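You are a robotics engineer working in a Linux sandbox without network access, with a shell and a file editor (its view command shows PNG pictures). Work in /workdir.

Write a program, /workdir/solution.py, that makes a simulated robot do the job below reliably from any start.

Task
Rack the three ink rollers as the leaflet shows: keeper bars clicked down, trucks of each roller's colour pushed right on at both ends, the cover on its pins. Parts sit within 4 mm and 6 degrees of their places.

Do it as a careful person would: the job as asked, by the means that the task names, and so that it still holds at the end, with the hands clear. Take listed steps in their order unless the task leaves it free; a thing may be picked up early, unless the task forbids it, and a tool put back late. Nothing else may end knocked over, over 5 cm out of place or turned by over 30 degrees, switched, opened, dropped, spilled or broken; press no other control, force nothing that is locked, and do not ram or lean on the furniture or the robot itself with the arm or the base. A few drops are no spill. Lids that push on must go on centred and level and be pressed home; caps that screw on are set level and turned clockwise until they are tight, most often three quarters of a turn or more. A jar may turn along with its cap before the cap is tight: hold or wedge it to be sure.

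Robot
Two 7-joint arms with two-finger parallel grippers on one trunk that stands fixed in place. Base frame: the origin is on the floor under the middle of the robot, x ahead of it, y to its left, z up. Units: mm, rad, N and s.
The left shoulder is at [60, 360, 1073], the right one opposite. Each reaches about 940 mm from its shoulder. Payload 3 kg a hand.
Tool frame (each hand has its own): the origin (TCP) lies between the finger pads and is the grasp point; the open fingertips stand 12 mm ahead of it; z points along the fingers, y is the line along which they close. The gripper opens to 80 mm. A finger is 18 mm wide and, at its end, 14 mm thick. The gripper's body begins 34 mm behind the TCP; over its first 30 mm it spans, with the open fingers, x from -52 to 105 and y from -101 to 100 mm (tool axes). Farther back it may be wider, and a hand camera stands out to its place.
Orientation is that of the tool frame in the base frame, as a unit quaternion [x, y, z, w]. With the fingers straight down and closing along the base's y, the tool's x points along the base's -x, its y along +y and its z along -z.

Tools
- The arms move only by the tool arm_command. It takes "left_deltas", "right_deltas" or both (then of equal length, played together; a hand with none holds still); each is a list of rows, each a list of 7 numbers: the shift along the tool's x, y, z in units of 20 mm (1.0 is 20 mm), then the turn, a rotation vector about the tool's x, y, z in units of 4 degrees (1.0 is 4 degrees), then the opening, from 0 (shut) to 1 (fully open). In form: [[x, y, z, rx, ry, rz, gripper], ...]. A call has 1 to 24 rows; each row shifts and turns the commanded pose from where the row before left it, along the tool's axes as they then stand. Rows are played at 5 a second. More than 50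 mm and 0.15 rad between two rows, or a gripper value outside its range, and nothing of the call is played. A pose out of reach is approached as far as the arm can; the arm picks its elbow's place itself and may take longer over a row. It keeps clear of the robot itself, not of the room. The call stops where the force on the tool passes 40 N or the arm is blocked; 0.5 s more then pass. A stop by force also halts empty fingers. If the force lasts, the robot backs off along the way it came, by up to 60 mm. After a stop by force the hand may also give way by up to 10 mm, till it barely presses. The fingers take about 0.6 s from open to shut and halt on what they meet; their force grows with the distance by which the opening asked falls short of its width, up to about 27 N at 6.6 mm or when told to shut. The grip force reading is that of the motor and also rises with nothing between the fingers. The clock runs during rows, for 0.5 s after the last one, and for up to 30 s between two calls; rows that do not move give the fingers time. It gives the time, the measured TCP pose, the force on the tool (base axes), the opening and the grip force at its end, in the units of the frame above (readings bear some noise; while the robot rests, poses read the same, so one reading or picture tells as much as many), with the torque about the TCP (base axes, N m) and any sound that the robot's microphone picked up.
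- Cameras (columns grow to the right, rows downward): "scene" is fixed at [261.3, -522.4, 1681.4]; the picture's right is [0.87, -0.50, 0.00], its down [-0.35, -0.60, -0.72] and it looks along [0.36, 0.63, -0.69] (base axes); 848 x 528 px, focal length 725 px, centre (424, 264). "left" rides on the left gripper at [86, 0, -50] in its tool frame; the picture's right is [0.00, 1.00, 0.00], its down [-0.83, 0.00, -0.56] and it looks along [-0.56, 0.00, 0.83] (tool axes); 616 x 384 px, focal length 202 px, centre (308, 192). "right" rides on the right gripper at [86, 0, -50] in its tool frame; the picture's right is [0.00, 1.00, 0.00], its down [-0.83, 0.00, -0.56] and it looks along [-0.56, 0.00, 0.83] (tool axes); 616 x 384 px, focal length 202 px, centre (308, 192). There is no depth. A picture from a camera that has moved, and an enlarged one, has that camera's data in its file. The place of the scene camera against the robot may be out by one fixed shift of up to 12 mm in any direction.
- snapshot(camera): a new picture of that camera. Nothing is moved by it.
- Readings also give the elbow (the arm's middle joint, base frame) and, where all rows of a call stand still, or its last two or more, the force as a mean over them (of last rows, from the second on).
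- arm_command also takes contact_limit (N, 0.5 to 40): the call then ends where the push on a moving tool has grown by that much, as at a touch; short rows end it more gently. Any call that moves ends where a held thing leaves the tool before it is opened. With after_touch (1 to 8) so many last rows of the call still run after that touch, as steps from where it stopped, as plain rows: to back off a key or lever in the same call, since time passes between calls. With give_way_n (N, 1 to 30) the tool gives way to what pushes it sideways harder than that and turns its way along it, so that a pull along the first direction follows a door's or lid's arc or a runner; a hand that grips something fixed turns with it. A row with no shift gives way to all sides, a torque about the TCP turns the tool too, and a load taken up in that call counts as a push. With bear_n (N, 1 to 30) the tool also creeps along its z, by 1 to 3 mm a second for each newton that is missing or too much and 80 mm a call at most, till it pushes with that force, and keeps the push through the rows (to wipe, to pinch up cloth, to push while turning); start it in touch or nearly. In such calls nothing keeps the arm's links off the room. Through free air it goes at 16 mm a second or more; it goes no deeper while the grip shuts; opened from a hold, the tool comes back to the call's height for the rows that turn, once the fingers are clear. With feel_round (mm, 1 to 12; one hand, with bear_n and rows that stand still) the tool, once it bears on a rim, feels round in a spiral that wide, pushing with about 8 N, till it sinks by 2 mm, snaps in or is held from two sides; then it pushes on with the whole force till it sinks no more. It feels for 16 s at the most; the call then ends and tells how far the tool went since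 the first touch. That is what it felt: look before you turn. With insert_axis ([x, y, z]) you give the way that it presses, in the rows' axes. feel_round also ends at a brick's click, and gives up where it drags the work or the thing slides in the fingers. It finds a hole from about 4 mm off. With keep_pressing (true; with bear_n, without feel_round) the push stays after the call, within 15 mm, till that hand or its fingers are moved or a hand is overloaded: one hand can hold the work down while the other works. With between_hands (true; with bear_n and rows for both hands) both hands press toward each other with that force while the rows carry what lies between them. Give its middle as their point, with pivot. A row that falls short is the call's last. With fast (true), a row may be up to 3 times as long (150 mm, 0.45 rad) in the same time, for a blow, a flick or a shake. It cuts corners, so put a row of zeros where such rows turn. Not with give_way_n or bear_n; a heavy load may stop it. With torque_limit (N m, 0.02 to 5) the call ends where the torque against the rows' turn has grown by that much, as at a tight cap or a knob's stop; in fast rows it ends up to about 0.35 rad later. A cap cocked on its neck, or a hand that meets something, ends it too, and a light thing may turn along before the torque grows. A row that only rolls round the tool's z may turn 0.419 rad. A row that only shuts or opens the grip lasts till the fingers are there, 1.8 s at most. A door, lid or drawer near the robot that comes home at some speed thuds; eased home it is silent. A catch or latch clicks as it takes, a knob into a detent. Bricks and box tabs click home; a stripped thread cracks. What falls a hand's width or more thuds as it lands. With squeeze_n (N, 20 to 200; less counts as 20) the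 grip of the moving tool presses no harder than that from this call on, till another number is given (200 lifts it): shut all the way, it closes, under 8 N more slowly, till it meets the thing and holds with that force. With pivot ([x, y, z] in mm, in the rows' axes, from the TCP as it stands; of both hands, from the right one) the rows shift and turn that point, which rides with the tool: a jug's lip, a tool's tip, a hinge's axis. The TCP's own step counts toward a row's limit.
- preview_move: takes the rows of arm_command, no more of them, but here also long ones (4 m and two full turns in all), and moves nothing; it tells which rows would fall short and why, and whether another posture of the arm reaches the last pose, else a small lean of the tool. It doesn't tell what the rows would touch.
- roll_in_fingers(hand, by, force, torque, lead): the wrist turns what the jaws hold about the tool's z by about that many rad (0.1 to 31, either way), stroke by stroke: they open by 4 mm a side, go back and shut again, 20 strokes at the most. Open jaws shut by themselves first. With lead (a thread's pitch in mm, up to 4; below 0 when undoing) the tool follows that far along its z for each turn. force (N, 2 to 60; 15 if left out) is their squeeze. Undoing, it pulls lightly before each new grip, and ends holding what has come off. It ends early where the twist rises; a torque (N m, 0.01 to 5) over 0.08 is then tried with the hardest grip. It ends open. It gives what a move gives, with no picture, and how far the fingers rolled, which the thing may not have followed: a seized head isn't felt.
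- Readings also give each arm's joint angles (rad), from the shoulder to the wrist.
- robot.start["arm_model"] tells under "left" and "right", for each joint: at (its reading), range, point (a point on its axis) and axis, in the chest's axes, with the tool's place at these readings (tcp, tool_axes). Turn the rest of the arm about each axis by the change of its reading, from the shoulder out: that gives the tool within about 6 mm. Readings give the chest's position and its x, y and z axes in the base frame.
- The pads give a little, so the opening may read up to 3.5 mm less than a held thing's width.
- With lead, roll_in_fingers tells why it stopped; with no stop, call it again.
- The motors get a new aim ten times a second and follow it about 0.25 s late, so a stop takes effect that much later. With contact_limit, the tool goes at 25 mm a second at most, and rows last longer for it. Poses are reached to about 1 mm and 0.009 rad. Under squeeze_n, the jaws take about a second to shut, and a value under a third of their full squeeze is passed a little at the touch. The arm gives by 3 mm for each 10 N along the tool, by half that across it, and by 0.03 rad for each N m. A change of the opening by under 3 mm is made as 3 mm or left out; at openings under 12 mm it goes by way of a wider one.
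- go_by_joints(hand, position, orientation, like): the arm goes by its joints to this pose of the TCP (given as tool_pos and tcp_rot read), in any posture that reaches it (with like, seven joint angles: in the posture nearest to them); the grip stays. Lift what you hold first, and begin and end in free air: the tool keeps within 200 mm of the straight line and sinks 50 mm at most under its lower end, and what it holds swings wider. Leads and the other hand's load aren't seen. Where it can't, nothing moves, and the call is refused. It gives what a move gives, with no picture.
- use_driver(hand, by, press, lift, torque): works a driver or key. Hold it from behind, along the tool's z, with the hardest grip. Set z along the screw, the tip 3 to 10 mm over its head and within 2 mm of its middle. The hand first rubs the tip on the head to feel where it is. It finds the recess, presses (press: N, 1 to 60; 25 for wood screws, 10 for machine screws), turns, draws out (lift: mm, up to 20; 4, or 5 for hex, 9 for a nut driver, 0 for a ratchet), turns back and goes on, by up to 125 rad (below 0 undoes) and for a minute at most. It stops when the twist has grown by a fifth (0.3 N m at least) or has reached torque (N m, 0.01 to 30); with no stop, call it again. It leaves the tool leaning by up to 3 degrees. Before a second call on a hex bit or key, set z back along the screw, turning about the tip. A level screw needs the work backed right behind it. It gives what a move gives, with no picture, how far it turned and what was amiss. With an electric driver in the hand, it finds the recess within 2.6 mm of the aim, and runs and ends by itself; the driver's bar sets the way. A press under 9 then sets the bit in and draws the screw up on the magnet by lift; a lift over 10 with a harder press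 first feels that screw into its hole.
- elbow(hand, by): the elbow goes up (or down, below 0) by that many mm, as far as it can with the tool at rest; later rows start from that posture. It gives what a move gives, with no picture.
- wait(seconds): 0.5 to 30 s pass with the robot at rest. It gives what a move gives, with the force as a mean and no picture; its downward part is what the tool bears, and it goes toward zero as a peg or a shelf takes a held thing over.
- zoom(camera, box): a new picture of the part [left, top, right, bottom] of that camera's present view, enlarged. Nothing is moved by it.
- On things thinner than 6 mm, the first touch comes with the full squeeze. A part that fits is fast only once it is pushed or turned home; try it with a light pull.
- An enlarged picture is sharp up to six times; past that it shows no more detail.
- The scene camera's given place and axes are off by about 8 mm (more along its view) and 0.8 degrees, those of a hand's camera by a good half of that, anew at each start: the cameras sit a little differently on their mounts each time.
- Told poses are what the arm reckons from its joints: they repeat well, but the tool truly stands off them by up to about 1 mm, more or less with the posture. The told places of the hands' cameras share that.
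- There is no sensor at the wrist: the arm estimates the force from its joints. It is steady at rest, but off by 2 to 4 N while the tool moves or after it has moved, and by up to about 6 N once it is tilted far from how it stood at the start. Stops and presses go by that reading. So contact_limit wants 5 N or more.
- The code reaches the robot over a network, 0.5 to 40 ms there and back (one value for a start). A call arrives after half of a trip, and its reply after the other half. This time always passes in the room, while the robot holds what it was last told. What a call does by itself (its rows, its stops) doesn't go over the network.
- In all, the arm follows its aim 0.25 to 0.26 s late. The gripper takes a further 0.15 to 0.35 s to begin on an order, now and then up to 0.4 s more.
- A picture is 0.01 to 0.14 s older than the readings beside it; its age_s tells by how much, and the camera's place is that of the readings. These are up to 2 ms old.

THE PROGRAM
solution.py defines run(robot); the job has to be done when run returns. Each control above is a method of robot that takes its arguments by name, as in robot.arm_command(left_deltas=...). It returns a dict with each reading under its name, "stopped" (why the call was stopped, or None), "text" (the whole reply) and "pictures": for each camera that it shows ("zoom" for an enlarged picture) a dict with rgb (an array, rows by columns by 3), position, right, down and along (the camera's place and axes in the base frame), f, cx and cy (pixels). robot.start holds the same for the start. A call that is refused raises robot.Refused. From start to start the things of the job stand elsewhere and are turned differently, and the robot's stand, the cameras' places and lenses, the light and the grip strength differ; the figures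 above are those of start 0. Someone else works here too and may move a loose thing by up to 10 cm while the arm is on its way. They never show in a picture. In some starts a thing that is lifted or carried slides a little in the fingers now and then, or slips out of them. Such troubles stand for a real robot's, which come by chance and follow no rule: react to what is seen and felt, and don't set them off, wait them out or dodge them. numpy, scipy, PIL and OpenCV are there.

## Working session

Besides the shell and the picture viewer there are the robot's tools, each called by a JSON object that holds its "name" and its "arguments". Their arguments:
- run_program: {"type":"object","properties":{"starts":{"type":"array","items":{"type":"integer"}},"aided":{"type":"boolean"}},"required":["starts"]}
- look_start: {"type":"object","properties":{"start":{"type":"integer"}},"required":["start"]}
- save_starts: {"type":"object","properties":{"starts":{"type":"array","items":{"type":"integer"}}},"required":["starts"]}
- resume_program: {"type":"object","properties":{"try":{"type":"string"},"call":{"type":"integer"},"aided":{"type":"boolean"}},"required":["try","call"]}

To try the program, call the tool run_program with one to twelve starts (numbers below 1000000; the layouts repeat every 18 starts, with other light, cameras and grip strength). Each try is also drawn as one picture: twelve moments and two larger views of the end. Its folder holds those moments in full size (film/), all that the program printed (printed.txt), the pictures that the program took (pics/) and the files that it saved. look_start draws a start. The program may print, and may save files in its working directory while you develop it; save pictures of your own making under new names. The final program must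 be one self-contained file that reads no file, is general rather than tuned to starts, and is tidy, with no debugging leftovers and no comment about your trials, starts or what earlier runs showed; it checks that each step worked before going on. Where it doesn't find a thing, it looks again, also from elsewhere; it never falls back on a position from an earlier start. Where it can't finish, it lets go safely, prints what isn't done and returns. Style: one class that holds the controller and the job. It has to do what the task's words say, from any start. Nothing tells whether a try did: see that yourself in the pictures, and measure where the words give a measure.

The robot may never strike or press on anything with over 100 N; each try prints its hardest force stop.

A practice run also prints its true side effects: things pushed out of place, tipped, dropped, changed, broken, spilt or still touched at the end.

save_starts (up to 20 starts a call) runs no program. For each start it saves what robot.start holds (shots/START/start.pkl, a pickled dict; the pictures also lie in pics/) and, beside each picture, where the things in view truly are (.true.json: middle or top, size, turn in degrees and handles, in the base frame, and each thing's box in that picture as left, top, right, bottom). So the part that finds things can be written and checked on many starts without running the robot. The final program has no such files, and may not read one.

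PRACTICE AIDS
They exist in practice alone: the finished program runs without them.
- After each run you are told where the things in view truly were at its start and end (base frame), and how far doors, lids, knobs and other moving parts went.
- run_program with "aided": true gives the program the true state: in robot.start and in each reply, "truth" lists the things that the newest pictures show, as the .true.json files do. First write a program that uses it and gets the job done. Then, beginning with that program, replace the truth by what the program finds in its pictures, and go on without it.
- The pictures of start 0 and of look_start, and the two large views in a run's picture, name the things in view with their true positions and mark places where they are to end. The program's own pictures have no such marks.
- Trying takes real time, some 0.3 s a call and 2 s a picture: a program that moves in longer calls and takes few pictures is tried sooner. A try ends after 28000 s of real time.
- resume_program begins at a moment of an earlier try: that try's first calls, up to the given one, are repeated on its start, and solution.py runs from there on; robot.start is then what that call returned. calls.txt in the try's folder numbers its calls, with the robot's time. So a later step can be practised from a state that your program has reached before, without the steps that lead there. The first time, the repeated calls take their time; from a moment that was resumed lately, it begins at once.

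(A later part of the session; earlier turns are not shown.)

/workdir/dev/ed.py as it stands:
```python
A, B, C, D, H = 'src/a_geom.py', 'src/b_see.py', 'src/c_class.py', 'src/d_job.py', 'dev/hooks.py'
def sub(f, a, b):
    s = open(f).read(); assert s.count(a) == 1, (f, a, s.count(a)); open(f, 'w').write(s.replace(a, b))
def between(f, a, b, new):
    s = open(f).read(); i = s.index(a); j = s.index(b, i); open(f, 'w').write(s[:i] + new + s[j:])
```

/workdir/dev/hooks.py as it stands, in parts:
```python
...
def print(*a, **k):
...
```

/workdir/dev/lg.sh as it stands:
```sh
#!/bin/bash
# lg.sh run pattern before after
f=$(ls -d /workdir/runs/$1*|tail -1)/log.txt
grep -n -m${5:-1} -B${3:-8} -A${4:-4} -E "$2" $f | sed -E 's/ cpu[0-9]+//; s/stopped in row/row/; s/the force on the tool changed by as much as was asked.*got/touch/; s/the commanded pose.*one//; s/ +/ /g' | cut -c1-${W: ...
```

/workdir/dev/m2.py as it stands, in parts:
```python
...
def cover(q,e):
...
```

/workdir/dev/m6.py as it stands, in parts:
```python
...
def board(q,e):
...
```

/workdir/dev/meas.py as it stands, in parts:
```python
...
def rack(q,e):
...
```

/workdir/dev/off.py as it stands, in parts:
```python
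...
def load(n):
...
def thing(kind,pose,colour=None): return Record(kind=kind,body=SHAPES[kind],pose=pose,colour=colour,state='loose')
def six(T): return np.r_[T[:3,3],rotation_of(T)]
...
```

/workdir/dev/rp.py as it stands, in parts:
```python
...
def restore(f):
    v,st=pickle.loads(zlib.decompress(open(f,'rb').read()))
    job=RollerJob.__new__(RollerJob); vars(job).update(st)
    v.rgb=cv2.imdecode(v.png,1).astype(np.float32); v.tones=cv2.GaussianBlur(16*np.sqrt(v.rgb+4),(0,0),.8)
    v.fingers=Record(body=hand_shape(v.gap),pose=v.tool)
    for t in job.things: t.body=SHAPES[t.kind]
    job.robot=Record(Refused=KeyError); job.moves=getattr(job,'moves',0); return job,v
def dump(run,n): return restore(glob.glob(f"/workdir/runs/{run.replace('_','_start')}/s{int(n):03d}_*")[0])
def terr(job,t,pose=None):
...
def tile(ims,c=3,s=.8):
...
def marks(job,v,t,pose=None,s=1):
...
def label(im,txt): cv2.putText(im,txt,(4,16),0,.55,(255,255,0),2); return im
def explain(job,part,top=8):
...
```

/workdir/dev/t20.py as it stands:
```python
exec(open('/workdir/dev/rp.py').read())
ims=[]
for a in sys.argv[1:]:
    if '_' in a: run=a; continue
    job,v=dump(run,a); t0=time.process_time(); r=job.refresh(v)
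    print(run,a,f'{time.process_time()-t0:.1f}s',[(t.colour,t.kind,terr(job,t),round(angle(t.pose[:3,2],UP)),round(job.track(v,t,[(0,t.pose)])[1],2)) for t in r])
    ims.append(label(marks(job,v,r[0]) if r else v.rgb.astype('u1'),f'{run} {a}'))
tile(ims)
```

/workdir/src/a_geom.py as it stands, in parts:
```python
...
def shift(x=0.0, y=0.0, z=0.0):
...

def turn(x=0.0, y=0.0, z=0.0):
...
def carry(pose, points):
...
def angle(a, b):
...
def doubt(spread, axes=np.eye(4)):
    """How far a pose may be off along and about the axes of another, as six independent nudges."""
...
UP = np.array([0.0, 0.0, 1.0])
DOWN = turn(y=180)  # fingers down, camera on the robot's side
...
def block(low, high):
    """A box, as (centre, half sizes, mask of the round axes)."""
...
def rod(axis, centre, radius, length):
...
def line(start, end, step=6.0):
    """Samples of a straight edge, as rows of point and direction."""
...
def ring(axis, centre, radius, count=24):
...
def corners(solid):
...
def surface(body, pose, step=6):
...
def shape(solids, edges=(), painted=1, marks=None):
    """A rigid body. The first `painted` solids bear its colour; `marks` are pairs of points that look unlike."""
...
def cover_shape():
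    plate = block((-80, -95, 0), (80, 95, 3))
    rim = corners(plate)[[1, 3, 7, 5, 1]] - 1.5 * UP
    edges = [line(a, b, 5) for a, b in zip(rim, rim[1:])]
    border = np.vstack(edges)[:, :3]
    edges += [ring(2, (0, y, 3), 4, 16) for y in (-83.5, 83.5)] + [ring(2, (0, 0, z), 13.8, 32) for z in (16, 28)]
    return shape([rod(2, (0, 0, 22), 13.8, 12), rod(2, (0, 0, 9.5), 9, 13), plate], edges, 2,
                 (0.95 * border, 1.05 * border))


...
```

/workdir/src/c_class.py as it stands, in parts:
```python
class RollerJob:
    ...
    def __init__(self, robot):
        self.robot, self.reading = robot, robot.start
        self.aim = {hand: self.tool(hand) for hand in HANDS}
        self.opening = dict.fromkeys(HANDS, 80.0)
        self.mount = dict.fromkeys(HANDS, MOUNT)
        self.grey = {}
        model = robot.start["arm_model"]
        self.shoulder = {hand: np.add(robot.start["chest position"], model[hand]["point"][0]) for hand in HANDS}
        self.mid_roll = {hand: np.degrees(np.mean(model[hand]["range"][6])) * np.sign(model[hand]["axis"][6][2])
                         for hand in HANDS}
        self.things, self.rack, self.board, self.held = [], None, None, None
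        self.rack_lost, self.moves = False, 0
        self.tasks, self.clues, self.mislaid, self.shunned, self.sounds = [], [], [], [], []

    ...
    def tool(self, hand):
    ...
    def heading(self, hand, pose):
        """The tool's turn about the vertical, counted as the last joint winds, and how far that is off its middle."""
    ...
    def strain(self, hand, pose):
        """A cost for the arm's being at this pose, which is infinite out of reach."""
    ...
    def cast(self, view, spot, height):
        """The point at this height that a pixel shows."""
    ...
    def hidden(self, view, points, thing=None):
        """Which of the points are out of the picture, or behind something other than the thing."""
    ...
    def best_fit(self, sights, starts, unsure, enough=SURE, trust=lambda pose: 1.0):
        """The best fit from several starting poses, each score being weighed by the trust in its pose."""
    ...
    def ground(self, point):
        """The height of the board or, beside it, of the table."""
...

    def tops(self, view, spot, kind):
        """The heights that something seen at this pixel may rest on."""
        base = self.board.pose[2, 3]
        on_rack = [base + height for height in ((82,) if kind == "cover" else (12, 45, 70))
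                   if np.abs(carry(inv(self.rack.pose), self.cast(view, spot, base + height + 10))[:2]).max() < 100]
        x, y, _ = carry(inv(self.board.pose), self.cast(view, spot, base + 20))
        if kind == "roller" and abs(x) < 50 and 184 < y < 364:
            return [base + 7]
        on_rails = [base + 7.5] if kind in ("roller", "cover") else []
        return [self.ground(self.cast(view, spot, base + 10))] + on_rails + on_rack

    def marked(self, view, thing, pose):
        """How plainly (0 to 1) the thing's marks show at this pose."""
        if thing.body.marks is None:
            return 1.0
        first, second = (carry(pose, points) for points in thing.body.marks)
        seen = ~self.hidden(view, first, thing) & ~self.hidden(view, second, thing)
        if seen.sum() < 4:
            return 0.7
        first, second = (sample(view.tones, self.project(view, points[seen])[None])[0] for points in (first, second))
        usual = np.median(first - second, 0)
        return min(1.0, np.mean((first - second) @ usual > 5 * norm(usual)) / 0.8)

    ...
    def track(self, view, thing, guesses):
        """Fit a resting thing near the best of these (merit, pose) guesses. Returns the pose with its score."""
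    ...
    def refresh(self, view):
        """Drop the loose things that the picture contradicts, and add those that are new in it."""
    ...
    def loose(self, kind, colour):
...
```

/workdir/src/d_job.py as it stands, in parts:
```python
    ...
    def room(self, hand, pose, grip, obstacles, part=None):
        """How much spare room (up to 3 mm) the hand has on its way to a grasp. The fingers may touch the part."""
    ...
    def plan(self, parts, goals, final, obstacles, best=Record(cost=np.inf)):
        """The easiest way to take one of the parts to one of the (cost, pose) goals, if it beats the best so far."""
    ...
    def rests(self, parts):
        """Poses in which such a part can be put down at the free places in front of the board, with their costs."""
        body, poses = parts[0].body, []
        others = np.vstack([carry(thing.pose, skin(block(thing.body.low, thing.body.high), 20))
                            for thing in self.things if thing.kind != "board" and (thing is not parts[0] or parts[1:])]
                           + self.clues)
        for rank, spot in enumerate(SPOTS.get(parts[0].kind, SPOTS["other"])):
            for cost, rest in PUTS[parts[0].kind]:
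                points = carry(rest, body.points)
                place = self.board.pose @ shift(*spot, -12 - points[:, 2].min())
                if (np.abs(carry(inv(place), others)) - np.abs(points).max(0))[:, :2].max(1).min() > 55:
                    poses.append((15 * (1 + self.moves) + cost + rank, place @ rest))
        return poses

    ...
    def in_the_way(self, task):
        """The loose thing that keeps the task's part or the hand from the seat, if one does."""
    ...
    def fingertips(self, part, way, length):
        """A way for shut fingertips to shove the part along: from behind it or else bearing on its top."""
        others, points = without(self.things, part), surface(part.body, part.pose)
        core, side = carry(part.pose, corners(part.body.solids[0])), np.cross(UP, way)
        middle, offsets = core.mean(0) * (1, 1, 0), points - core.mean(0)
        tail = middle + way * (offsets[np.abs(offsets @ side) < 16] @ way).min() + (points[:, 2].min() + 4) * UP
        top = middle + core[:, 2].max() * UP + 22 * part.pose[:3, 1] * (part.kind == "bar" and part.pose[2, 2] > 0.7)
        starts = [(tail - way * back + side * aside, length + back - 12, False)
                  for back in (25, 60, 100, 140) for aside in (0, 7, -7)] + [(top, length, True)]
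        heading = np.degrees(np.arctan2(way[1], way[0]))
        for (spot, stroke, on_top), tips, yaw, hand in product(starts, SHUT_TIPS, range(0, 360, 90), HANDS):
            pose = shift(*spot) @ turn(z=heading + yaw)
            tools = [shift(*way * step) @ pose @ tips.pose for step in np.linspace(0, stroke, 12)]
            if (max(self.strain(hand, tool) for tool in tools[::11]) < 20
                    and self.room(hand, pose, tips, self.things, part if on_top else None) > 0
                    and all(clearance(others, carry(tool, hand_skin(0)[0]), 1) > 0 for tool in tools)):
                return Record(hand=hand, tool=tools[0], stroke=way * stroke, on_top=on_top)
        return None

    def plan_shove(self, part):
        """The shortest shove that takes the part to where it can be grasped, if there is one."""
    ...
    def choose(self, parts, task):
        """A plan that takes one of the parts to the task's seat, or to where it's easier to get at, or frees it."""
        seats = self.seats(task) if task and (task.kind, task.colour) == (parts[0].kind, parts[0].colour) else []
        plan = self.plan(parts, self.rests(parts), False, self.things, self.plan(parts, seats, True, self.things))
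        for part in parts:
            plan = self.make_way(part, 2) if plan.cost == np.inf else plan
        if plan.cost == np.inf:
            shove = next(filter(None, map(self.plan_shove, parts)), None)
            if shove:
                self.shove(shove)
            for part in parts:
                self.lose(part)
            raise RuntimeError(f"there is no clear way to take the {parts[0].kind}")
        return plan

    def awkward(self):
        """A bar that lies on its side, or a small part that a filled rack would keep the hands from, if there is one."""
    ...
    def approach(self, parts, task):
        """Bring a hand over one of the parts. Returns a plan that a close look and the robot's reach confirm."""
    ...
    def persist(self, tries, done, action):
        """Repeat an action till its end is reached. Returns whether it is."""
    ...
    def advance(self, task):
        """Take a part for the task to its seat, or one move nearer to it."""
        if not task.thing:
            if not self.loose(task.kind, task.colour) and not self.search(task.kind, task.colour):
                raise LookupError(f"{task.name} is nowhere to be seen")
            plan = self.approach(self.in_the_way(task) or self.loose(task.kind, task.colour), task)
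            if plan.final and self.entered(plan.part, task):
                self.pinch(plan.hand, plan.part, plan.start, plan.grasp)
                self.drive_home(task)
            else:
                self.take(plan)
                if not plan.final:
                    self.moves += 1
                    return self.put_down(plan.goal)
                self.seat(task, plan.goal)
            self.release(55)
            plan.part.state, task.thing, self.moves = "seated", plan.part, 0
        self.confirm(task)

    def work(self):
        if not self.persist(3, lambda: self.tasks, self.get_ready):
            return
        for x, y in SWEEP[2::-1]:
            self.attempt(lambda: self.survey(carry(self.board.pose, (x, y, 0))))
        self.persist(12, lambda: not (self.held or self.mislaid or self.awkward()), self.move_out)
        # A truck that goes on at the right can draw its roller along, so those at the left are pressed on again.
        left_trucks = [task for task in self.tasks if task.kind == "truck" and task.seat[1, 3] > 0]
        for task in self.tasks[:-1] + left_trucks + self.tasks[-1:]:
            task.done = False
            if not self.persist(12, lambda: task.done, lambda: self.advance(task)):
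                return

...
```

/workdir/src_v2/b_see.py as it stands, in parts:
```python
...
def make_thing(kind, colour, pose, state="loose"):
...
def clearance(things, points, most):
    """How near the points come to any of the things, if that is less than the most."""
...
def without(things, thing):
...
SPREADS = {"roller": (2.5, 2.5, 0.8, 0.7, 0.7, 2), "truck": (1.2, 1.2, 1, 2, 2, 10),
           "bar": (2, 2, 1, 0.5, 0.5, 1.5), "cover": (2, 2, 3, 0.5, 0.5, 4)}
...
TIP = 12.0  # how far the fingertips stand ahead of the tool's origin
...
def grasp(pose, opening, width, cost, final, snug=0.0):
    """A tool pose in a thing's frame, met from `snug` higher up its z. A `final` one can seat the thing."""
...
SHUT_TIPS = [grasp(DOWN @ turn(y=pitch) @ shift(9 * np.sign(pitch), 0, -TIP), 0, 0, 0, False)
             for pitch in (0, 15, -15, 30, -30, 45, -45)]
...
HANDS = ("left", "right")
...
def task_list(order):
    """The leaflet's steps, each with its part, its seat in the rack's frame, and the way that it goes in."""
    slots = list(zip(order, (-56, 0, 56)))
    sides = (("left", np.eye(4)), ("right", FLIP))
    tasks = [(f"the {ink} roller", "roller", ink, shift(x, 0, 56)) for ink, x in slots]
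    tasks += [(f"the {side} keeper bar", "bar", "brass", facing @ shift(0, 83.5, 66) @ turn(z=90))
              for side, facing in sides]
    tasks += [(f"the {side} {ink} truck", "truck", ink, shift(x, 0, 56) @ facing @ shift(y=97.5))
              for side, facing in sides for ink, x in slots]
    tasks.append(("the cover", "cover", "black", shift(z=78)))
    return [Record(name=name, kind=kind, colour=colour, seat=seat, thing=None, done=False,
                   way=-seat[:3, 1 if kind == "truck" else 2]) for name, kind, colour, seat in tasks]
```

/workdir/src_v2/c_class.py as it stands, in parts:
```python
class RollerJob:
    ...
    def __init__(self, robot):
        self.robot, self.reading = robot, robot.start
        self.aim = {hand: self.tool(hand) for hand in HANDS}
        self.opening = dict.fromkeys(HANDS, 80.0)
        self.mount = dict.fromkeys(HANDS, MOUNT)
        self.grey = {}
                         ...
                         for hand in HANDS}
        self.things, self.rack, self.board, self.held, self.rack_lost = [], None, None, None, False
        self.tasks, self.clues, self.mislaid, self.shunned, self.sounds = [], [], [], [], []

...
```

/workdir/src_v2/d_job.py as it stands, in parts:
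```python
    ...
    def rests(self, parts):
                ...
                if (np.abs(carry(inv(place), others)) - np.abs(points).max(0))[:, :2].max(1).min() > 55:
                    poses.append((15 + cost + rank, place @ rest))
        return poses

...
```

```bash
cd /workdir && W=210 dev/lg.sh 029_start121 "didn't get where" 14 30 1; echo; W=210 dev/lg.sh 029_start101 "didn't get where" 12 32 1
```

```text
88-[385s] rack 31 0.79 moved 0.4 err[ 0. -0.3 0.6]
89-[400s] ! None snap
90-[402s] drive the left keeper bar True [ 0.5 -0.2 -0.2] [-6.4, 1.7, 19.7]
91-[405s] offset 32 0.86 [-0.4 -0.2 -0.1 0.2 -0. 0.1] err[ 0.3 -0.2 -0.5]
92-[407s] plan brass bar left final cost 3.3 g0 [392.7 478.2 764.5] yaw -0 tilt 2 [602.1 76.2 842.2] yaw -90 tilt 0
93-[412s] see 33
94-[412s] plan brass bar left final cost 0.8 g0 [396.4 477.9 763.8] yaw -0 tilt 2 [602.1 76.2 842.2] yaw -90 tilt 0
95-[422s] pinched 5.0
96-[428s] held 34 0.85 [-1. -0. 1. 0.1 1.9 -0. ] err[-0.2 -0.5 -0.5]
97-[428s] rack 35 0.76 moved 0.5 err[ 0.3 -0.6 0.4]
98-[437s] ! None snap
99-[439s] drive the right keeper bar True [ 0.1 -0.1 -0.1] [-3.0, 6.0, 15.7]
100-[443s] offset 36 0.85 [ 0.2 -0. -0.1 -0.2 0.3 -0.2] err[ 0.2 -0.4 -0.7]
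101-[444s] plan black truck left final cost 11.8 g3 [-128.2 -404.7 759.4] yaw -48 tilt 11 [546.4 263.3 813.1] yaw -90 tilt 8
102:[450s] RAISE travel the left hand didn't get where it was sent (out of reach)
103-[450s] plan black truck left final cost 12.8 g3 [-128.7 -405.2 759.5] yaw -49 tilt 8 [546.4 263.3 813.1] yaw -90 tilt 8
104-[452s] RAISE travel the left hand didn't get where it was sent (out of reach)
105-[452s] plan black truck left final cost 13.8 g5 [-129. -403.6 759.9] yaw -48 tilt 18 [546.4 264.7 813.6] yaw -90 tilt 16
106-[454s] RAISE travel the left hand didn't get where it was sent (out of reach)
107-[454s] plan black truck left final cost 14.4 g1 [-127.2 -406. 758.7] yaw -49 tilt 8 [546.4 261.8 812.3] yaw -90 tilt 0
108-[457s] RAISE travel the left hand didn't get where it was sent (out of reach)
109-[457s] plan black truck left final cost 14.4 g3 [745.4 -25.7 771.2] yaw -89 tilt 11 [546.4 263.3 813.1] yaw -90 tilt 8
110-[463s] see 37
111-[463s] plan black truck left final cost 12.1 g3 [746.2 -26.9 771.4] yaw -90 tilt 11 [546.4 263.3 813.1] yaw -90 tilt 8
112-[475s] pinched 26.9
113-[482s] joints left [-0.9 0.4 0.9 2.4 -0.4 0.5 -1.2]
114-[482s] held 38 0.85 [-0. 0.1 0. 0. 0.7 0.3] err[ 0.9 -0.5 0.1]
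115-[482s] rack 39 0.69 moved 0.7 err[ 0.3 -0.6 1. ]
116-[495s] drive the left black truck True [0.2 2.9 0.1] [-0.6, -0.4, -0.9]
117-[501s] joints left [-0.7 0.4 0.8 2.4 -0.6 0.5 -1. ]
118-[501s] rack 40 0.67 moved 0.4 err[-0. -0.3 1.1]
119-[515s] offset 41 0.76 [ 0.3 -0.2 -0.5 -0.4 0. -0.5] err[0.4 0.1 1. ]
120-[517s] plan red truck left final cost 13.7 g3 [ 721.1 -108.3 771.3] yaw -91 tilt 13 [602.2 263.6 813.7] yaw -90 tilt 8
121-[521s] see 42
122-[521s] plan red truck left final cost 12.6 g3 [ 722.3 -108.8 771.7] yaw -91 tilt 12 [602.2 263.6 813.7] yaw -90 tilt 8
123-[531s] pinched 26.9
124-[539s] joints left [-0.8 0.6 0.9 2.2 -0.5 0.6 -1.1]
125-[539s] held 43 0.89 [ 0.2 0. -0.9 0. 0.7 0.1] err[0.3 0.3 0.6]
126-[539s] rack 44 0.50 moved 1.2 err[ 1.1 -0.6 1.5]
127-[545s] INJECT truck [ -0.1 136.5 90.2]
128-[547s] lose red truck [601.6 290. 838.6]
129-[547s] RAISE advance the truck slipped out of the fingers
130-[552s] joints left [-0.7 0.1 0.9 2.2 -0.1 0.9 0.2]
131-[552s] see 45 red truck [ 0.8 130.6 13.7] err[1.5 0. 0.5];
132-[552s] plan red truck left final cost 13.5 g5 [602.2 297.6 772.6] yaw -88 tilt 14 [602. 264.7 814.6] yaw -89 tilt 16

96-[414s] see 33 brass bar [ 0.3 -82.9 67.4] err[-0.4 -0.3 -0.4];
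97-[414s] plan brass bar left final cost 2.4 g0 [601.7 76.3 843. ] yaw -90 tilt 2 [601.1 76.3 841.7] yaw -90 tilt 0
98-[434s] unwound [-0.1 -0. 0.1 2.5 0. 0.6 -0. ]
99-[440s] see 34
100-[440s] plan brass bar left final cost 0.5 g0 [601.9 75.9 842.7] yaw -90 tilt 1 [601.1 76.3 841.7] yaw -90 tilt 0
101-[453s] pinched 5.0
102-[456s] ! None snap
103-[458s] INJECT bar [ 1.4 -85.3 90.8]
104-[464s] ! row 4 (left hand): the force on the tool passed its limit at 40 N (the readings are from after the stop); 
105-[465s] drive the right keeper bar False [ 1.1 -1.4 0.8] [-4.2, 2.3, 3.2]
106-[469s] offset 35 0.88 [ 0.2 1. 0. -0. 0.3 0.3] err[ 0.1 0.1 -0.8]
107-[469s] plan black truck left final cost 10.2 g3 [-113.3 -386.8 759.1] yaw -55 tilt 8 [545.1 263.7 813. ] yaw -90 tilt 8
108:[474s] RAISE travel the left hand didn't get where it was sent (out of reach)
109-[474s] plan black truck left final cost 8.9 g3 [-112.7 -386.4 759.1] yaw -54 tilt 11 [545.1 263.7 813. ] yaw -90 tilt 8
110-[476s] RAISE travel the left hand didn't get where it was sent (out of reach)
111-[476s] plan black truck left final cost 10.8 g1 [-111.9 -387.8 758.3] yaw -55 tilt 8 [545.1 262.1 812.2] yaw -90 tilt 0
112-[478s] RAISE travel the left hand didn't get where it was sent (out of reach)
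113-[478s] plan black truck left final cost 12.4 g1 [-112.4 -388.1 758.4] yaw -55 tilt 0 [545.1 262.1 812.2] yaw -90 tilt 0
114-[480s] RAISE travel the left hand didn't get where it was sent (out of reach)
115-[480s] plan black truck left final cost 13.1 g3 [-113.9 -387.3 759.1] yaw -55 tilt 11 [545.1 263.7 813. ] yaw -90 tilt 8
116-[483s] RAISE travel the left hand didn't get where it was sent (out of reach)
117-[483s] plan black truck left final cost 13.4 g5 [-114.1 -385.7 759.7] yaw -55 tilt 16 [545.1 265.1 813.5] yaw -90 tilt 16
118-[485s] RAISE travel the left hand didn't get where it was sent (out of reach)
119-[485s] plan black truck left final cost 13.9 g5 [-113.4 -385.2 759.6] yaw -53 tilt 18 [545.1 265.1 813.5] yaw -90 tilt 16
120-[488s] RAISE travel the left hand didn't get where it was sent (out of reach)
121-[488s] plan black truck left final cost 14.3 g1 [-106.3 -395.6 758.4] yaw -235 tilt 8 [545.1 262.1 812.2] yaw -90 tilt 0
122-[495s] RAISE travel the left hand didn't get where it was sent (out of reach)
123-[496s] plan black truck left final cost 12.9 g1 [733.3 9.2 770.2] yaw -212 tilt 1 [545.1 262.1 812.2] yaw -90 tilt 0
124-[500s] see 36
125-[500s] plan black truck left final cost 12.1 g1 [733.6 8.9 770.1] yaw -211 tilt 0 [545.1 262.1 812.2] yaw -90 tilt 0
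126-[508s] pinched 26.8
127-[516s] held 37 0.94 [-0.3 0.1 3. 0. 1.4 0.3] err[-0.5 -0.1 -0.1]
128-[516s] rack 38 0.72 moved 1.3 err[ 0.4 -0.4 0.2]
129-[526s] drive the left black truck True [0.5 3.2 0. ] [0.2, 0.2, -1.0]
130-[530s] rack 39 0.63 moved 0.3 err[ 0.5 -0.2 -0. ]
131-[533s] ! row 14 (left hand): touch None
132-[539s] offset 40 0.74 [ 0.3 0.1 -0.2 -0.1 0. -0.2] err[-0.4 0.3 0.4]
133-[541s] plan red truck left final cost 15.9 g3 [ 715.6 -102.8 770.8] yaw 26 tilt 12 [602.3 263.7 812.7] yaw -90 tilt 8
134-[546s] see 41
135-[546s] plan red truck left final cost 11.7 g3 [ 715.4 -103.6 771.5] yaw 24 tilt 12 [602.3 263.7 812.7] yaw -90 tilt 8
136-[555s] pinched 26.8
137-[563s] held 42 0.94 [-0. 0. 0.9 0. 1.2 0.1] err[-0.2 0.2 -0. ]
138-[563s] rack 43 0.59 moved 1.0 err[ 0.2 -0.6 0.8]
139-[571s] drive the left red truck True [-0.2 3. -0. ] [0.3, 1.8, -0.9]
140-[576s] rack 44 0.56 moved 0.6 err[ 0.7 -0.5 0.5]
```

```bash
cd /workdir && export OMP_NUM_THREADS=1; W=170 dev/lg.sh 029_start125 "INJECT cover" 0 22 1; W=170 dev/lg.sh 029_start121 "INJECT truck \[ *12" 0 22 1; cat > tmp/q.py <<'EOF'
exec(open('/workdir/dev/rp.py').read())
ims=[]
for n in (74,75,77,79):
    job,v=dump('029_125',n)
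    c=job.loose('cover','black')
    if not c: c=job.refresh(v)
    c=c[0]; p,s=job.track(v,c,[(0,c.pose)]); print(n,six(c.pose),six(p),s,job.marked(v,c,p),1-job.hidden(v,carry(p,c.body.edges[:,:3]),c).mean(),terr(job,c,p))
    ims.append(label(marks(job,v,c,p),str(n)))
for n in (56,58):
    job,v=dump('029_121',n); ims.append(cv2.imread(glob.glob(f'runs/029_start121/o{n:03d}*')[0])[...,::-1])
tile(ims)
EOF
python3 tmp/q.py
```

```text
193:[872s] INJECT cover [ -5.4 -195.2 131.7]
194-[874s] lose black cover [595. -35.6 863.9]
195-[874s] RAISE travel the cover slipped out of the fingers
196-[882s] see 74 black cover [ -3.9 -231.1 9.9] err[ 0.2 -1.4 2. ];
197-[882s] plan black cover right final cost 3.5 g0 [595.2 -72.9 782. ] yaw 90 tilt 5 [601. 159.9 850.2] yaw 90 tilt 0
198-[916s] see 75
199-[916s] lose black cover [595.2 -71.2 762.1]
200-[916s] RAISE advance the cover isn't where it was
201-[951s] see 76 black cover [ -3.6 -230.7 8.6] err[ 0.3 -1. 0.8];
202-[951s] plan black cover right final cost 3.4 g0 [595.3 -72.5 780.7] yaw 90 tilt 5 [601. 159.9 850.2] yaw 90 tilt 0
203-[985s] see 77
204-[985s] lose black cover [595.5 -70.8 760.8]
205-[985s] RAISE advance the cover isn't where it was
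206-[1020s] see 78 black cover [ -3.1 -230.7 8. ] err[ 1. -1. 0.1];
207-[1020s] plan black cover right final cost 3.5 g0 [595.9 -72.6 780.1] yaw 90 tilt 5 [601. 159.9 850.2] yaw 90 tilt 0
208-[1054s] see 79
209-[1054s] plan black cover right final cost 1.5 g0 [594.8 -72.7 782.1] yaw 90 tilt 5 [601. 159.9 850.2] yaw 90 tilt 0
210-[1062s] pinched 26.8
211-[1066s] held 80 0.53 [ 0.6 -0.2 0.7 -0.3 0.3 0.2] err[0.3 0.1 1.7]
212-[1066s] rack 81 0.61 moved 1.6 err[ 0.6 -0.1 0.9]
213-[1082s] drive the cover True [0.5 0.7 1.9] [-0.8, -2.3, 9.6]
214-[1086s] offset 82 0.58 [ 0.2 0.5 2.4 0.1 -0.3 0.2] err[-0.3 -0.6 2.8]
161:[646s] INJECT truck [ 12.8 -266.9 80.3]
162-[648s] lose blue truck [ 618.2 -102.3 829.4]
163-[648s] RAISE travel the truck slipped out of the fingers
164-[653s] see 56 blue truck [ 32.7 -278.5 13.7] err[ 4. -0.7 -11.4];
165-[653s] plan black cover left stage cost 41.2 g1 [ 592. -119.7 781.6] yaw 0 tilt 0 [393. 478. 759.8] yaw -0 tilt 0
166-[663s] see 57
167-[663s] plan black cover left stage cost 39.3 g1 [ 593.3 -120.4 782.5] yaw 0 tilt 0 [393. 478. 759.8] yaw -0 tilt 0
168-[673s] pinched 26.9
169-[681s] joints left [-1.6 0.3 1.1 2.8 -0.9 0.3 0.3]
170-[684s] ! row 10 (left hand): touch None
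171-[690s] put down
172-[692s] plan blue truck left final cost 10.8 g3 [ 637. -112.5 771.7] yaw -108 tilt 9 [658.5 263.7 813.8] yaw -90 tilt 8
173-[695s] unwound [-0.1 -0. 0.1 2.5 0. 0.6 -0. ]
174-[703s] see 58
175-[703s] lose blue truck [ 635. -118.7 766.6]
176-[703s] RAISE advance the truck isn't where it was
177-[712s] see 59
178-[716s] see 60
179-[721s] see 61
180-[721s] lose blue truck [659.2 264.1 759. ]
181-[721s] RAISE choose there is no clear way to take the truck
182-[747s] see 62 blue truck [ 56.3 104.3 6.9] err[ 0.9 -0.9 0.4];
183-[751s] see 63
74 [595.22 -71.17 762.1    4.98   0.05  -0.04] [595.5  -70.9  760.76   5.2   -0.51  -0.13] 0.6332043055314531 1.0 1.0 [ 0.37 -1.16  0.7 ]
75 [595.22 -71.17 762.1    4.98   0.05  -0.04] [595.02 -70.75 762.11   5.11  -0.01  -0.08] 0.4739275246949013 0.7520325203252033 0.9449152542372882 [ 0.01 -1.    2.05]
77 [595.54 -70.78 760.8    4.86  -0.8   -0.27] [594.47 -71.24 761.9    4.99  -0.4   -0.06] 0.41633875893910594 0.7520325203252033 0.9449152542372882 [-0.62 -1.45  1.84]
79 [596.06 -70.73 760.14   5.27  -0.36   0.09] [594.86 -70.92 762.19   5.1   -0.2   -0.08] 0.5070705253748103 0.7520325203252033 0.940677966101695 [-0.19 -1.16  2.13]
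```

View /workdir/tmp/a.png

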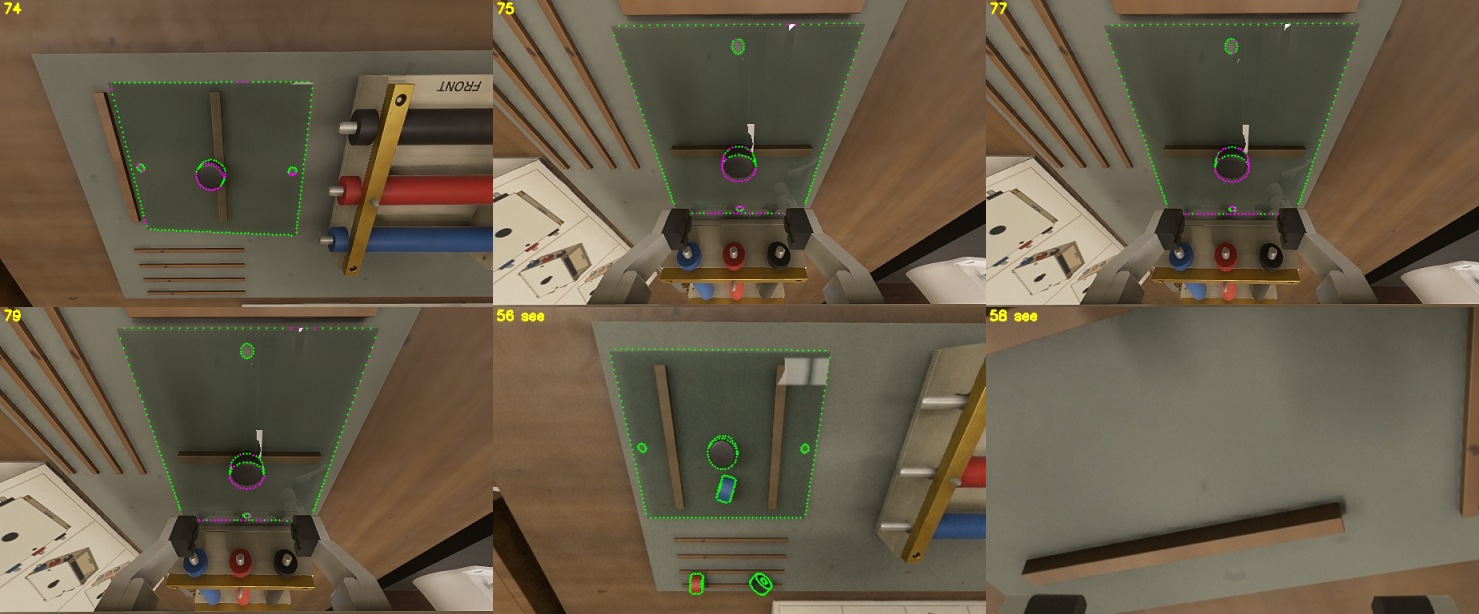

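```bash
cd /workdir && export OMP_NUM_THREADS=1; python3 - <<'EOF'
import json,glob
f=sorted(glob.glob('shots/*/pics/*scene*.true.json'))[0]
d=json.load(open(f)); d=d if isinstance(d,list) else list(d.values())[0]
print([x for x in d if 'cover' in x['name']])
EOF
cat > tmp/q.py <<'EOF'
exec(open('/workdir/dev/rp.py').read())
import re
cases=[]
for d in sorted(glob.glob('runs/024_*'))+sorted(glob.glob('runs/029_*')):
    L=open(d+'/log.txt').read().splitlines()
    for i,l in enumerate(L):
        if 'plan black cover' in l and ' see ' in L[i-1] and 'cover' not in L[i-1]: cases.append(('see',d,int(L[i-1].split('see')[1].split()[0])))
        if 'drive the cover' in l and i+1<len(L) and 'offset' in L[i+1]: cases.append(('seat',d,int(L[i+1].split('offset')[1].split()[0])))
def cs(z,r,hi,lo,grow=0):
    plate = block((-80-grow, -95-grow, 0), (80+grow, 95+grow, 3))
    rim = corners(plate)[[1, 3, 7, 5, 1]] - (3-z) * UP
    edges = [line(a, b, 5) for a, b in zip(rim, rim[1:])]
    border = np.vstack(edges)[:, :3]
    edges += [ring(2, (0, y, 3), 4, 16) for y in (-83.5, 83.5)] + [ring(2, (0, 0, z), r, 32) for z in (lo, hi)]
    return shape([rod(2, (0, 0, (hi+lo)/2), r, hi-lo), rod(2, (0, 0, 9.5), 9, 13), plate], edges, 2,(0.95 * border, 1.05 * border))
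data=[(k,*restore(glob.glob(f'{d}/s{n:03d}_*')[0])) for k,d,n in cases]
for par in [(1.5,13.8,28,16),(3,13.8,28,16),(3,13.8,28,16,.5),(3,13.5,28,16),(3,13.8,27,16),(3,13.8,28,18),(3,13.8,28,20)]:
    out={'see':[],'seat':[]}
    for k,job,v in data:
        c=[t for t in job.things if t.kind=='cover']
        if not c: continue
        c=c[0]; c.body=cs(*par)
        p,s=job.best_fit([(v,c)],[c.pose,shift(z=-2)@c.pose],doubt(SPREADS['cover']),1)
        out[k].append(np.r_[terr(job,c,p),s,job.marked(v,c,p)])
    print(par,*[f"{k} n{len(o)} med {np.median(o,0)} min {np.min(o,0)[3:]}" for k,o in out.items()])
EOF
python3 tmp/q.py
```

```text
(1.5, 13.8, 28, 16) see n19 med [0.17 0.02 1.94 0.76 1.  ] min [0.59 0.75] seat n15 med [ 0.32 -0.02  1.92  0.62  0.94] min [0.5  0.78]
(3, 13.8, 28, 16) see n19 med [0.23 0.04 0.54 0.74 1.  ] min [0.56 0.75] seat n15 med [ 0.39 -0.03  0.43  0.58  0.94] min [0.52 0.78]
(3, 13.8, 28, 16, 0.5) see n19 med [ 0.29 -0.25 -0.25  0.71  1.  ] min [0.54 0.75] seat n15 med [ 0.32 -0.39 -0.39  0.6   0.94] min [0.56 0.78]
(3, 13.5, 28, 16) see n19 med [0.19 0.03 0.56 0.77 1.  ] min [0.56 0.75] seat n15 med [ 0.28 -0.03  0.44  0.61  0.96] min [0.48 0.78]
(3, 13.8, 27, 16) see n19 med [0.23 0.06 0.5  0.74 1.  ] min [0.58 0.75] seat n15 med [ 0.41 -0.01  0.4   0.61  0.94] min [0.54 0.78]
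(3, 13.8, 28, 18) see n19 med [0.19 0.03 0.49 0.73 1.  ] min [0.57 0.75] seat n15 med [ 0.36 -0.01  0.4   0.6   0.94] min [0.54 0.78]
(3, 13.8, 28, 20) see n19 med [0.17 0.03 0.48 0.69 1.  ] min [0.56 0.75] seat n15 med [ 0.37 -0.01  0.4   0.56  0.94] min [0.49 0.78]Traceback (most recent call last):
  File "<stdin>", line 4, in <module>
TypeError: 'float' object is not iterable
```

```bash
cd /workdir && export OMP_NUM_THREADS=1; cat > tmp/q2.py <<'EOF'
exec(open('/workdir/dev/rp.py').read())
job,v=dump('029_121',64)
part=job.loose('truck','blue')[0]; print(six(inv(job.rack.pose)@part.pose)); explain(job,part,4)
others, points = without(job.things, part), surface(part.body, part.pose)
contact = clearance(others, points, 0) - 1; print('contact',contact)
for length, yaw in product((25, 50, 80), (90, 0, 180, 270)):
    way = carry(turn(z=yaw), job.rack.pose[:3,1]); moved = make_thing(part.kind, part.colour, shift(*way * (length - 10)) @ part.pose)
    free=clearance(others, np.vstack([points + way * step for step in range(0, length, 4)]), 0) > contact
    print(length,way,free,free and job.plan([moved], job.rests([part]), False, others + [moved]).cost, free and bool(job.fingertips(part,way,length)))
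# best rooms for tips
for name,way,spot,on in (('behind+x',np.array([1.,0,0]),part.pose[:3,3]*(1,1,0)+(-25-14,7,756),None),('behind-x',np.array([-1.,0,0]),part.pose[:3,3]*(1,1,0)+(25+14,7,756),None),('top',np.array([0,1.,0]),part.pose[:3,3]+(0,0,7),part),('top+8',np.array([0,1.,0]),part.pose[:3,3]+(0,9,7),part)):
    res=[]
    for (i,tips),yaw,hand in product(enumerate(SHUT_TIPS),range(0,360,90),HANDS):
        pose=shift(*spot)@turn(z=yaw); st=job.strain(hand,pose@tips.pose)
        if st<np.inf: res.append((min((round(job.room(hand,pose,tips,[t],on),1),t.colour+t.kind) for t in job.things),round(st),i,yaw,hand))
    print(name,sorted(res)[::-1][:4])
EOF
python3 tmp/q2.py
```

```text
[ 56.33 104.29   6.93  89.57  -0.22   0.25]
180 rests
room -5.2 pale rack strain 10.8 tilt 40 yaw 75 g15 left goal 125.0
room -5.4 floor strain 10.8 tilt 40 yaw 75 g16 left goal 63.5
room -5.4 floor strain 15.7 tilt 40 yaw 75 g16 right goal 63.5
room -5.7 blue roller strain 7.1 tilt 25 yaw 75 g17 left goal 121.2
contact -1.0
25 [-1.  0. -0.] True inf False
25 [ 0.  1. -0.] True 146.5520625561296 False
25 [-0. -1. -0.] False False False
25 [ 1. -0. -0.] True inf False
50 [-1.  0. -0.] True inf False
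50 [ 0.  1. -0.] True 139.36044089660305 False
50 [-0. -1. -0.] False False False
50 [ 1. -0. -0.] True 141.72355558488934 False
80 [-1.  0. -0.] True inf False
80 [ 0.  1. -0.] True 136.4463999393103 False
80 [-0. -1. -0.] False False False
80 [ 1. -0. -0.] True 136.00067056832185 False
behind+x [((np.float64(-5.7), 'redtruck'), 7, 4, 270, 'left'), ((np.float64(-7.2), 'blueroller'), 8, 1, 90, 'left'), ((np.float64(-7.2), 'blueroller'), 4, 2, 270, 'left'), ((np.float64(-8.5), 'redtruck'), 4, 0, 90, 'left')]
behind-x [((np.float64(-3.0), 'palerack'), 8, 3, 0, 'left'), ((np.float64(-4.4), 'brassbar'), 9, 4, 180, 'left'), ((np.float64(-4.5), 'blueroller'), 7, 4, 270, 'left'), ((np.float64(-7.1), 'redtruck'), 7, 1, 90, 'left')]
top [((np.float64(-5.2), 'blackcover'), 19, 6, 90, 'right'), ((np.float64(-5.2), 'blackcover'), 17, 6, 180, 'left'), ((np.float64(-5.2), 'blackcover'), 11, 6, 270, 'left'), ((np.float64(-5.2), 'blackcover'), 11, 6, 0, 'left')]
top+8 [((np.float64(-5.2), 'blackcover'), 17, 6, 180, 'left'), ((np.float64(-5.2), 'blackcover'), 11, 6, 270, 'left'), ((np.float64(-5.2), 'blackcover'), 11, 6, 0, 'left'), ((np.float64(-5.4), 'blueroller'), 7, 4, 270, 'left')]
```

```bash
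cd /workdir && export OMP_NUM_THREADS=1; cat > tmp/e.py <<'EOF'
exec(open('dev/ed.py').read())
sub(A, "    rim = corners(plate)[[1, 3, 7, 5, 1]] - 1.5 * UP\n", "    rim = corners(plate)[[1, 3, 7, 5, 1]]\n")
sub(A, "plate = block((-80, -95, 0), (80, 95, 3))", "plate = block((-80.2, -95.2, 0), (80.2, 95.2, 3))")
sub(A, "ring(2, (0, 0, z), 13.8, 32) for z in (16, 28)", "ring(2, (0, 0, z), 13.6, 32) for z in (16, 28)")
sub(C, "self.things, self.rack, self.board, self.held = [], None, None, None\n        self.rack_lost, self.moves = False, 0",
       "self.things, self.rack, self.board, self.held, self.rack_lost = [], None, None, None, False")
sub(D, "15 * (1 + self.moves) + cost + rank", "15 + cost + rank")
sub(D, '''                    self.moves += 1
''', '')
sub(D, 'plan.part.state, task.thing, self.moves = "seated", plan.part, 0', 'plan.part.state, task.thing = "seated", plan.part')
sub(B, "thing=None, done=False,", "thing=None, done=False, tries=0,")
sub(D, '''        plan = self.plan(parts, self.rests(parts), False, self.things, self.plan(parts, seats, True, self.things))
''', '''        rests = [(cost + (6 * (task.tries - 1) if seats else 0), pose) for cost, pose in self.rests(parts)]
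        plan = self.plan(parts, rests, False, self.things, self.plan(parts, seats, True, self.things))
''')
sub(D, '''        if not task.thing:
            if not self.loose''', '''        task.tries += 1
        if not task.thing:
            if not self.loose''')
sub(D, "            plan = self.approach(self.in_the_way(task) or self.loose(task.kind, task.colour), task)\n",
'''            first = self.in_the_way(task) or 1 < task.tries < 8 and self.awkward()
            plan = self.approach(first or self.loose(task.kind, task.colour), task)
''')
sub(D, "if not self.persist(12, lambda: task.done,", "if not self.persist(16, lambda: task.done,")
sub(D, "product(starts, SHUT_TIPS, range(0, 360, 90), HANDS)", "product(starts, SHUT_TIPS, sorted(range(0, 360, 15), key=lambda a: a % 90 > 0), HANDS)")
between(C, "    def tops(self", "    def marked(", '''    def tops(self, view, spot, kind):
        """The heights that something seen at this pixel may rest on. There are none beyond the table."""
        def seen_on(thing, height):
            return carry(inv(thing.pose), self.cast(view, spot, thing.pose[2, 3] + height))[:2]

        base, (x, y) = self.board.pose[2, 3], seen_on(self.board, 20)
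        if not (-390 < x < 260 and abs(y) < 620):
            return []
        if kind == "roller" and abs(x) < 50 and 184 < y < 364:
            return [base + 7]
        on_cover = [cover.pose[2, 3] + 3 for cover in self.loose("cover", "black")
                    if kind != "cover" and (np.abs(seen_on(cover, 13)) < (80, 95)).all()]
        on_rails = [base + 7.5] if kind in ("roller", "cover") else []
        on_rack = [base + height for height in ((82,) if kind == "cover" else (12, 45, 70))
                   if np.abs(seen_on(self.rack, height + 10)).max() < 100]
        return (on_cover or [self.ground(self.cast(view, spot, base + 10))] + on_rails) + on_rack

''')
sub('dev/rp.py', "job.moves=getattr(job,'moves',0);", "[vars(t).setdefault('tries',1) for t in job.tasks];")
EOF
python3 tmp/e.py; cat > tmp/q.py <<'EOF'
exec(open('/workdir/dev/rp.py').read())
for n in (75,77,79):
    job,v=dump('029_125',n); c=job.loose('cover','black')[0]; p,s=job.track(v,c,[(0,c.pose)]); print(n,s,job.marked(v,c,p),terr(job,c,p))
job,v=dump('029_121',64)
part=job.loose('truck','blue')[0]; t0=time.time(); s=job.plan_shove(part); print(time.time()-t0, s and (s.hand,s.on_top,s.stroke,carry(inv(job.rack.pose),s.tool[:3,3]),angle(-UP,s.tool[:3,2]),job.heading(s.hand,s.tool)))
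t0=time.time(); print(job.awkward()[0].colour,time.time()-t0)
job,v=dump('029_121',43); t0=time.time(); print(job.awkward(),time.time()-t0)
EOF
python3 tmp/q.py; python3 dev/t20.py 029_121 56 21 029_101 24; cat dev/t18.py | head -50
```

```text
75 0.4653650523644662 0.7520325203252033 [ 0.03 -0.62  0.32]
77 0.42189360095609607 0.7520325203252033 [-0.45 -1.09  0.12]
79 0.47694321593536737 0.7520325203252033 [-0.11 -0.81  0.37]
43.51361680030823 None
blue 1.02701997756958
[] 1.2264842987060547
029_121 56 0.3s [('blue', 'truck', array([-0.33,  0.03,  0.48]), 0, np.float64(0.95))]
029_121 21 0.5s []
029_101 24 0.4s []
# map of resting poses without a plan, per kind, at the stage when the kind is handled
exec(open('dev/t6.py').read().split("if __name__")[0])
WORLD={}
def case(kind,seed):
    rng=np.random.default_rng(seed); n=[20,23,27,28,30,32,33][seed%7]
    if n not in WORLD: WORLD[n]=world(n)
    d,V,job=WORLD[n]; R=job.rack.pose; job.shunned=[]; job.clues=[]; job.mislaid=[]; job.tasks=task_list(INKS)
    old=[make_thing(*w) for w in pickle.load(open(f'data/w{n}.pkl','rb'))[2:]]
    job.things=[job.rack,job.board]+[t for t in old if t.kind in('leaflet','cover')]
    k={'roller':rng.integers(0,3),'bar':rng.integers(3,5),'truck':rng.integers(5,11),'cover':11}[kind]
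    for t in job.tasks[:k]: t.thing=make_thing(t.kind,t.colour,R@t.seat,'seated'); job.things.append(t.thing)
    task=job.tasks[k]
    if kind=='roller': job.things+=[t for t in old if t.kind=='roller' and INKS.index(t.colour)>k]+[make_thing('bar','brass',R@shift(x)) for x in(130,175)]
    if k==3: job.things.append(make_thing('bar','brass',R@shift(175)))
    if kind=='cover': job.things=[t for t in job.things if t.kind!='cover']
    t=make_thing(kind,task.colour,None)
    P0=np.vstack([skin(s,4) if not s[2].any() else np.vstack([ring(s[2].argmin(),s[0]+f*s[1]*(1-s[2]),(s[1]*s[2]).max(),12)[:,:3] for f in np.linspace(-1,1,int(s[1].max()/2)+2)]) for s in t.body.solids])
    while 1:
        x,y=rng.uniform(-220,240),rng.uniform(-260,260)
        yaw=rng.uniform(0,360) if kind=='truck' or rng.random()<.4 else rng.choice([0,90,180,270])+rng.normal()*8
        rest={'truck':[shift(z=14),shift(z=7)@turn(x=90)],'roller':[shift(z=14)],'cover':[np.eye(4)],'bar':[np.eye(4),shift(-6,0,7)@turn(y=90),shift(6,0,7)@turn(y=-90)]}[kind]
        t.pose=R@shift(x,y)@turn(z=yaw)@rest[rng.integers(len(rest))]
        t.pose[2,3]+=job.ground(t.pose[:3,3])-job.board.pose[2,3]
        P=carry(t.pose,P0)
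        if all(gaps(o.body,carry(inv(o.pose),P)).min()>(-1 if o.kind=='board' else .5) for o in job.things): break
    job.things.append(t); return job,task,t
def desc(job,t):
    p=inv(job.rack.pose)@t.pose
    return f"{t.kind}({p[0,3]:.0f},{p[1,3]:.0f} ax{np.degrees(np.arctan2(p[1,1],p[0,1]))%180:.0f} "+(f"pin{p[:3,2].round().astype(int)})" if t.kind=='bar' else 'flat)' if abs(p[2,1])>.7 else ')')
if __name__=='__main__':
    kind=sys.argv[1]; bad=0; N=eval(sys.argv[2])
    for seed in N:
        job,task,t=case(kind,seed); out=[]
        ft=job.__class__.fingertips
        def tips(p,w,l): job.way=w*l; return ft(job,p,w,l)
        def pull(s): t.pose=shift(*job.way)@t.pose; out.append(f'{s.hand} top{s.on_top} tilt{angle(-UP,s.tool[:3,2]):.0f} {job.way[:2].round()} {norm(s.stroke):.0f}')
        job.shove=pull; job.fingertips=tips; d=desc(job,t); ok=False; t0=time.time()
        for k in range(3):
            try: job.choose([t],task); ok=True; break
            except RuntimeError:
                job.things.append(t); job.clues=[]
                if len(out)<=k: break
        bad+=not ok
        if out or not ok: print(seed,'ok' if ok else 'BAD',f'x{job.rack.pose[0,3]:.0f}',task.name,d,*out,round(time.time()-t0),flush=True)
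    print(kind,bad,'of',len(N))
```

```bash
cd /workdir && export OMP_NUM_THREADS=1; cat > tmp/q2.py <<'EOF'
exec(open('/workdir/dev/rp.py').read())
job,v=dump('029_121',64)
part=job.loose('truck','blue')[0]
def tip(pitch): return grasp(DOWN @ turn(y=pitch) @ shift(9 * np.sign(pitch), 0, -TIP), 0, 0, 0, False)
for name,base,on in (('behind',part.pose[:3,3]*(1,1,0)+(-25-14,0,756),None),('top',part.pose[:3,3]+(0,0,7),part)):
  for aside in (0,7,12,17):
    res=[]
    for pitch,yaw in product((-36,-33,-30,-25,25,30,36,40,45),range(0,360,15)):
        pose=shift(*base+(0,aside,0))@turn(z=yaw); tips=tip(pitch); tool=pose@tips.pose
        if tool[1,2]<-.3:
            r=min([(round(float(job.room('left',pose,tips,[],on)),1),'FLOOR')]+[(round(float(job.room('left',pose,tips,[t],on)),1),t.colour+t.kind) for t in job.things])
            res.append((*r,pitch,yaw,float(np.round(job.strain('left',tool))),round(job.heading('left',tool)[1])))
    print(name,aside,sorted(res)[::-1][:3],'| reach',[r for r in sorted(res)[::-1] if r[4]<99][:2])
EOF
python3 tmp/q2.py
```

```text
behind 0 [(-4.5, 'blueroller', 36, 90, inf, 145), (-4.7, 'blueroller', 40, 90, inf, 145), (-6.4, 'blueroller', -33, 270, 8.0, -35)] | reach [(-6.4, 'blueroller', -33, 270, 8.0, -35), (-6.6, 'blueroller', -30, 270, 7.0, -35)]
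behind 7 [(-4.7, 'blueroller', 40, 75, 11.0, 129), (-4.9, 'redtruck', 40, 90, inf, 144), (-4.9, 'blueroller', 45, 75, 12.0, 129)] | reach [(-4.7, 'blueroller', 40, 75, 11.0, 129), (-4.9, 'blueroller', 45, 75, 12.0, 129)]
behind 12 [(-1.5, 'redroller', 45, 75, 12.0, 128), (-2.4, 'redroller', 45, 90, inf, 143), (-2.9, 'redroller', 40, 90, inf, 143)] | reach [(-1.5, 'redroller', 45, 75, 12.0, 128), (-3.0, 'redroller', -33, 270, 8.0, -36)]
behind 17 [(1.5, 'redroller', 45, 75, 12.0, 128), (0.3, 'blueroller', 40, 75, 11.0, 128), (-0.3, 'redroller', 40, 90, inf, 143)] | reach [(1.5, 'redroller', 45, 75, 12.0, 128), (0.3, 'blueroller', 40, 75, 11.0, 128)]
top 0 [(-4.5, 'palerack', 45, 60, 11.0, 114), (-4.6, 'blueroller', 45, 75, 12.0, 129), (-4.9, 'blueroller', -33, 255, 8.0, -51)] | reach [(-4.5, 'palerack', 45, 60, 11.0, 114), (-4.6, 'blueroller', 45, 75, 12.0, 129)]
top 7 [(-2.5, 'brassbar', 30, 60, 7.0, 114), (-4.5, 'blueroller', 45, 60, 11.0, 113), (-4.5, 'blueroller', 45, 45, 11.0, 98)] | reach [(-2.5, 'brassbar', 30, 60, 7.0, 114), (-4.5, 'blueroller', 45, 60, 11.0, 113)]
top 12 [(-1.8, 'blueroller', 30, 60, 7.0, 113), (-2.8, 'brassbar', 36, 45, 9.0, 98), (-3.7, 'brassbar', 25, 60, 6.0, 113)] | reach [(-1.8, 'blueroller', 30, 60, 7.0, 113), (-2.8, 'brassbar', 36, 45, 9.0, 98)]
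top 17 [(-1.8, 'blueroller', 30, 60, 7.0, 113), (-3.1, 'blueroller', 25, 60, 6.0, 113), (-3.1, 'blueroller', -25, 240, 6.0, -67)] | reach [(-1.8, 'blueroller', 30, 60, 7.0, 113), (-3.1, 'blueroller', 25, 60, 6.0, 113)]
```

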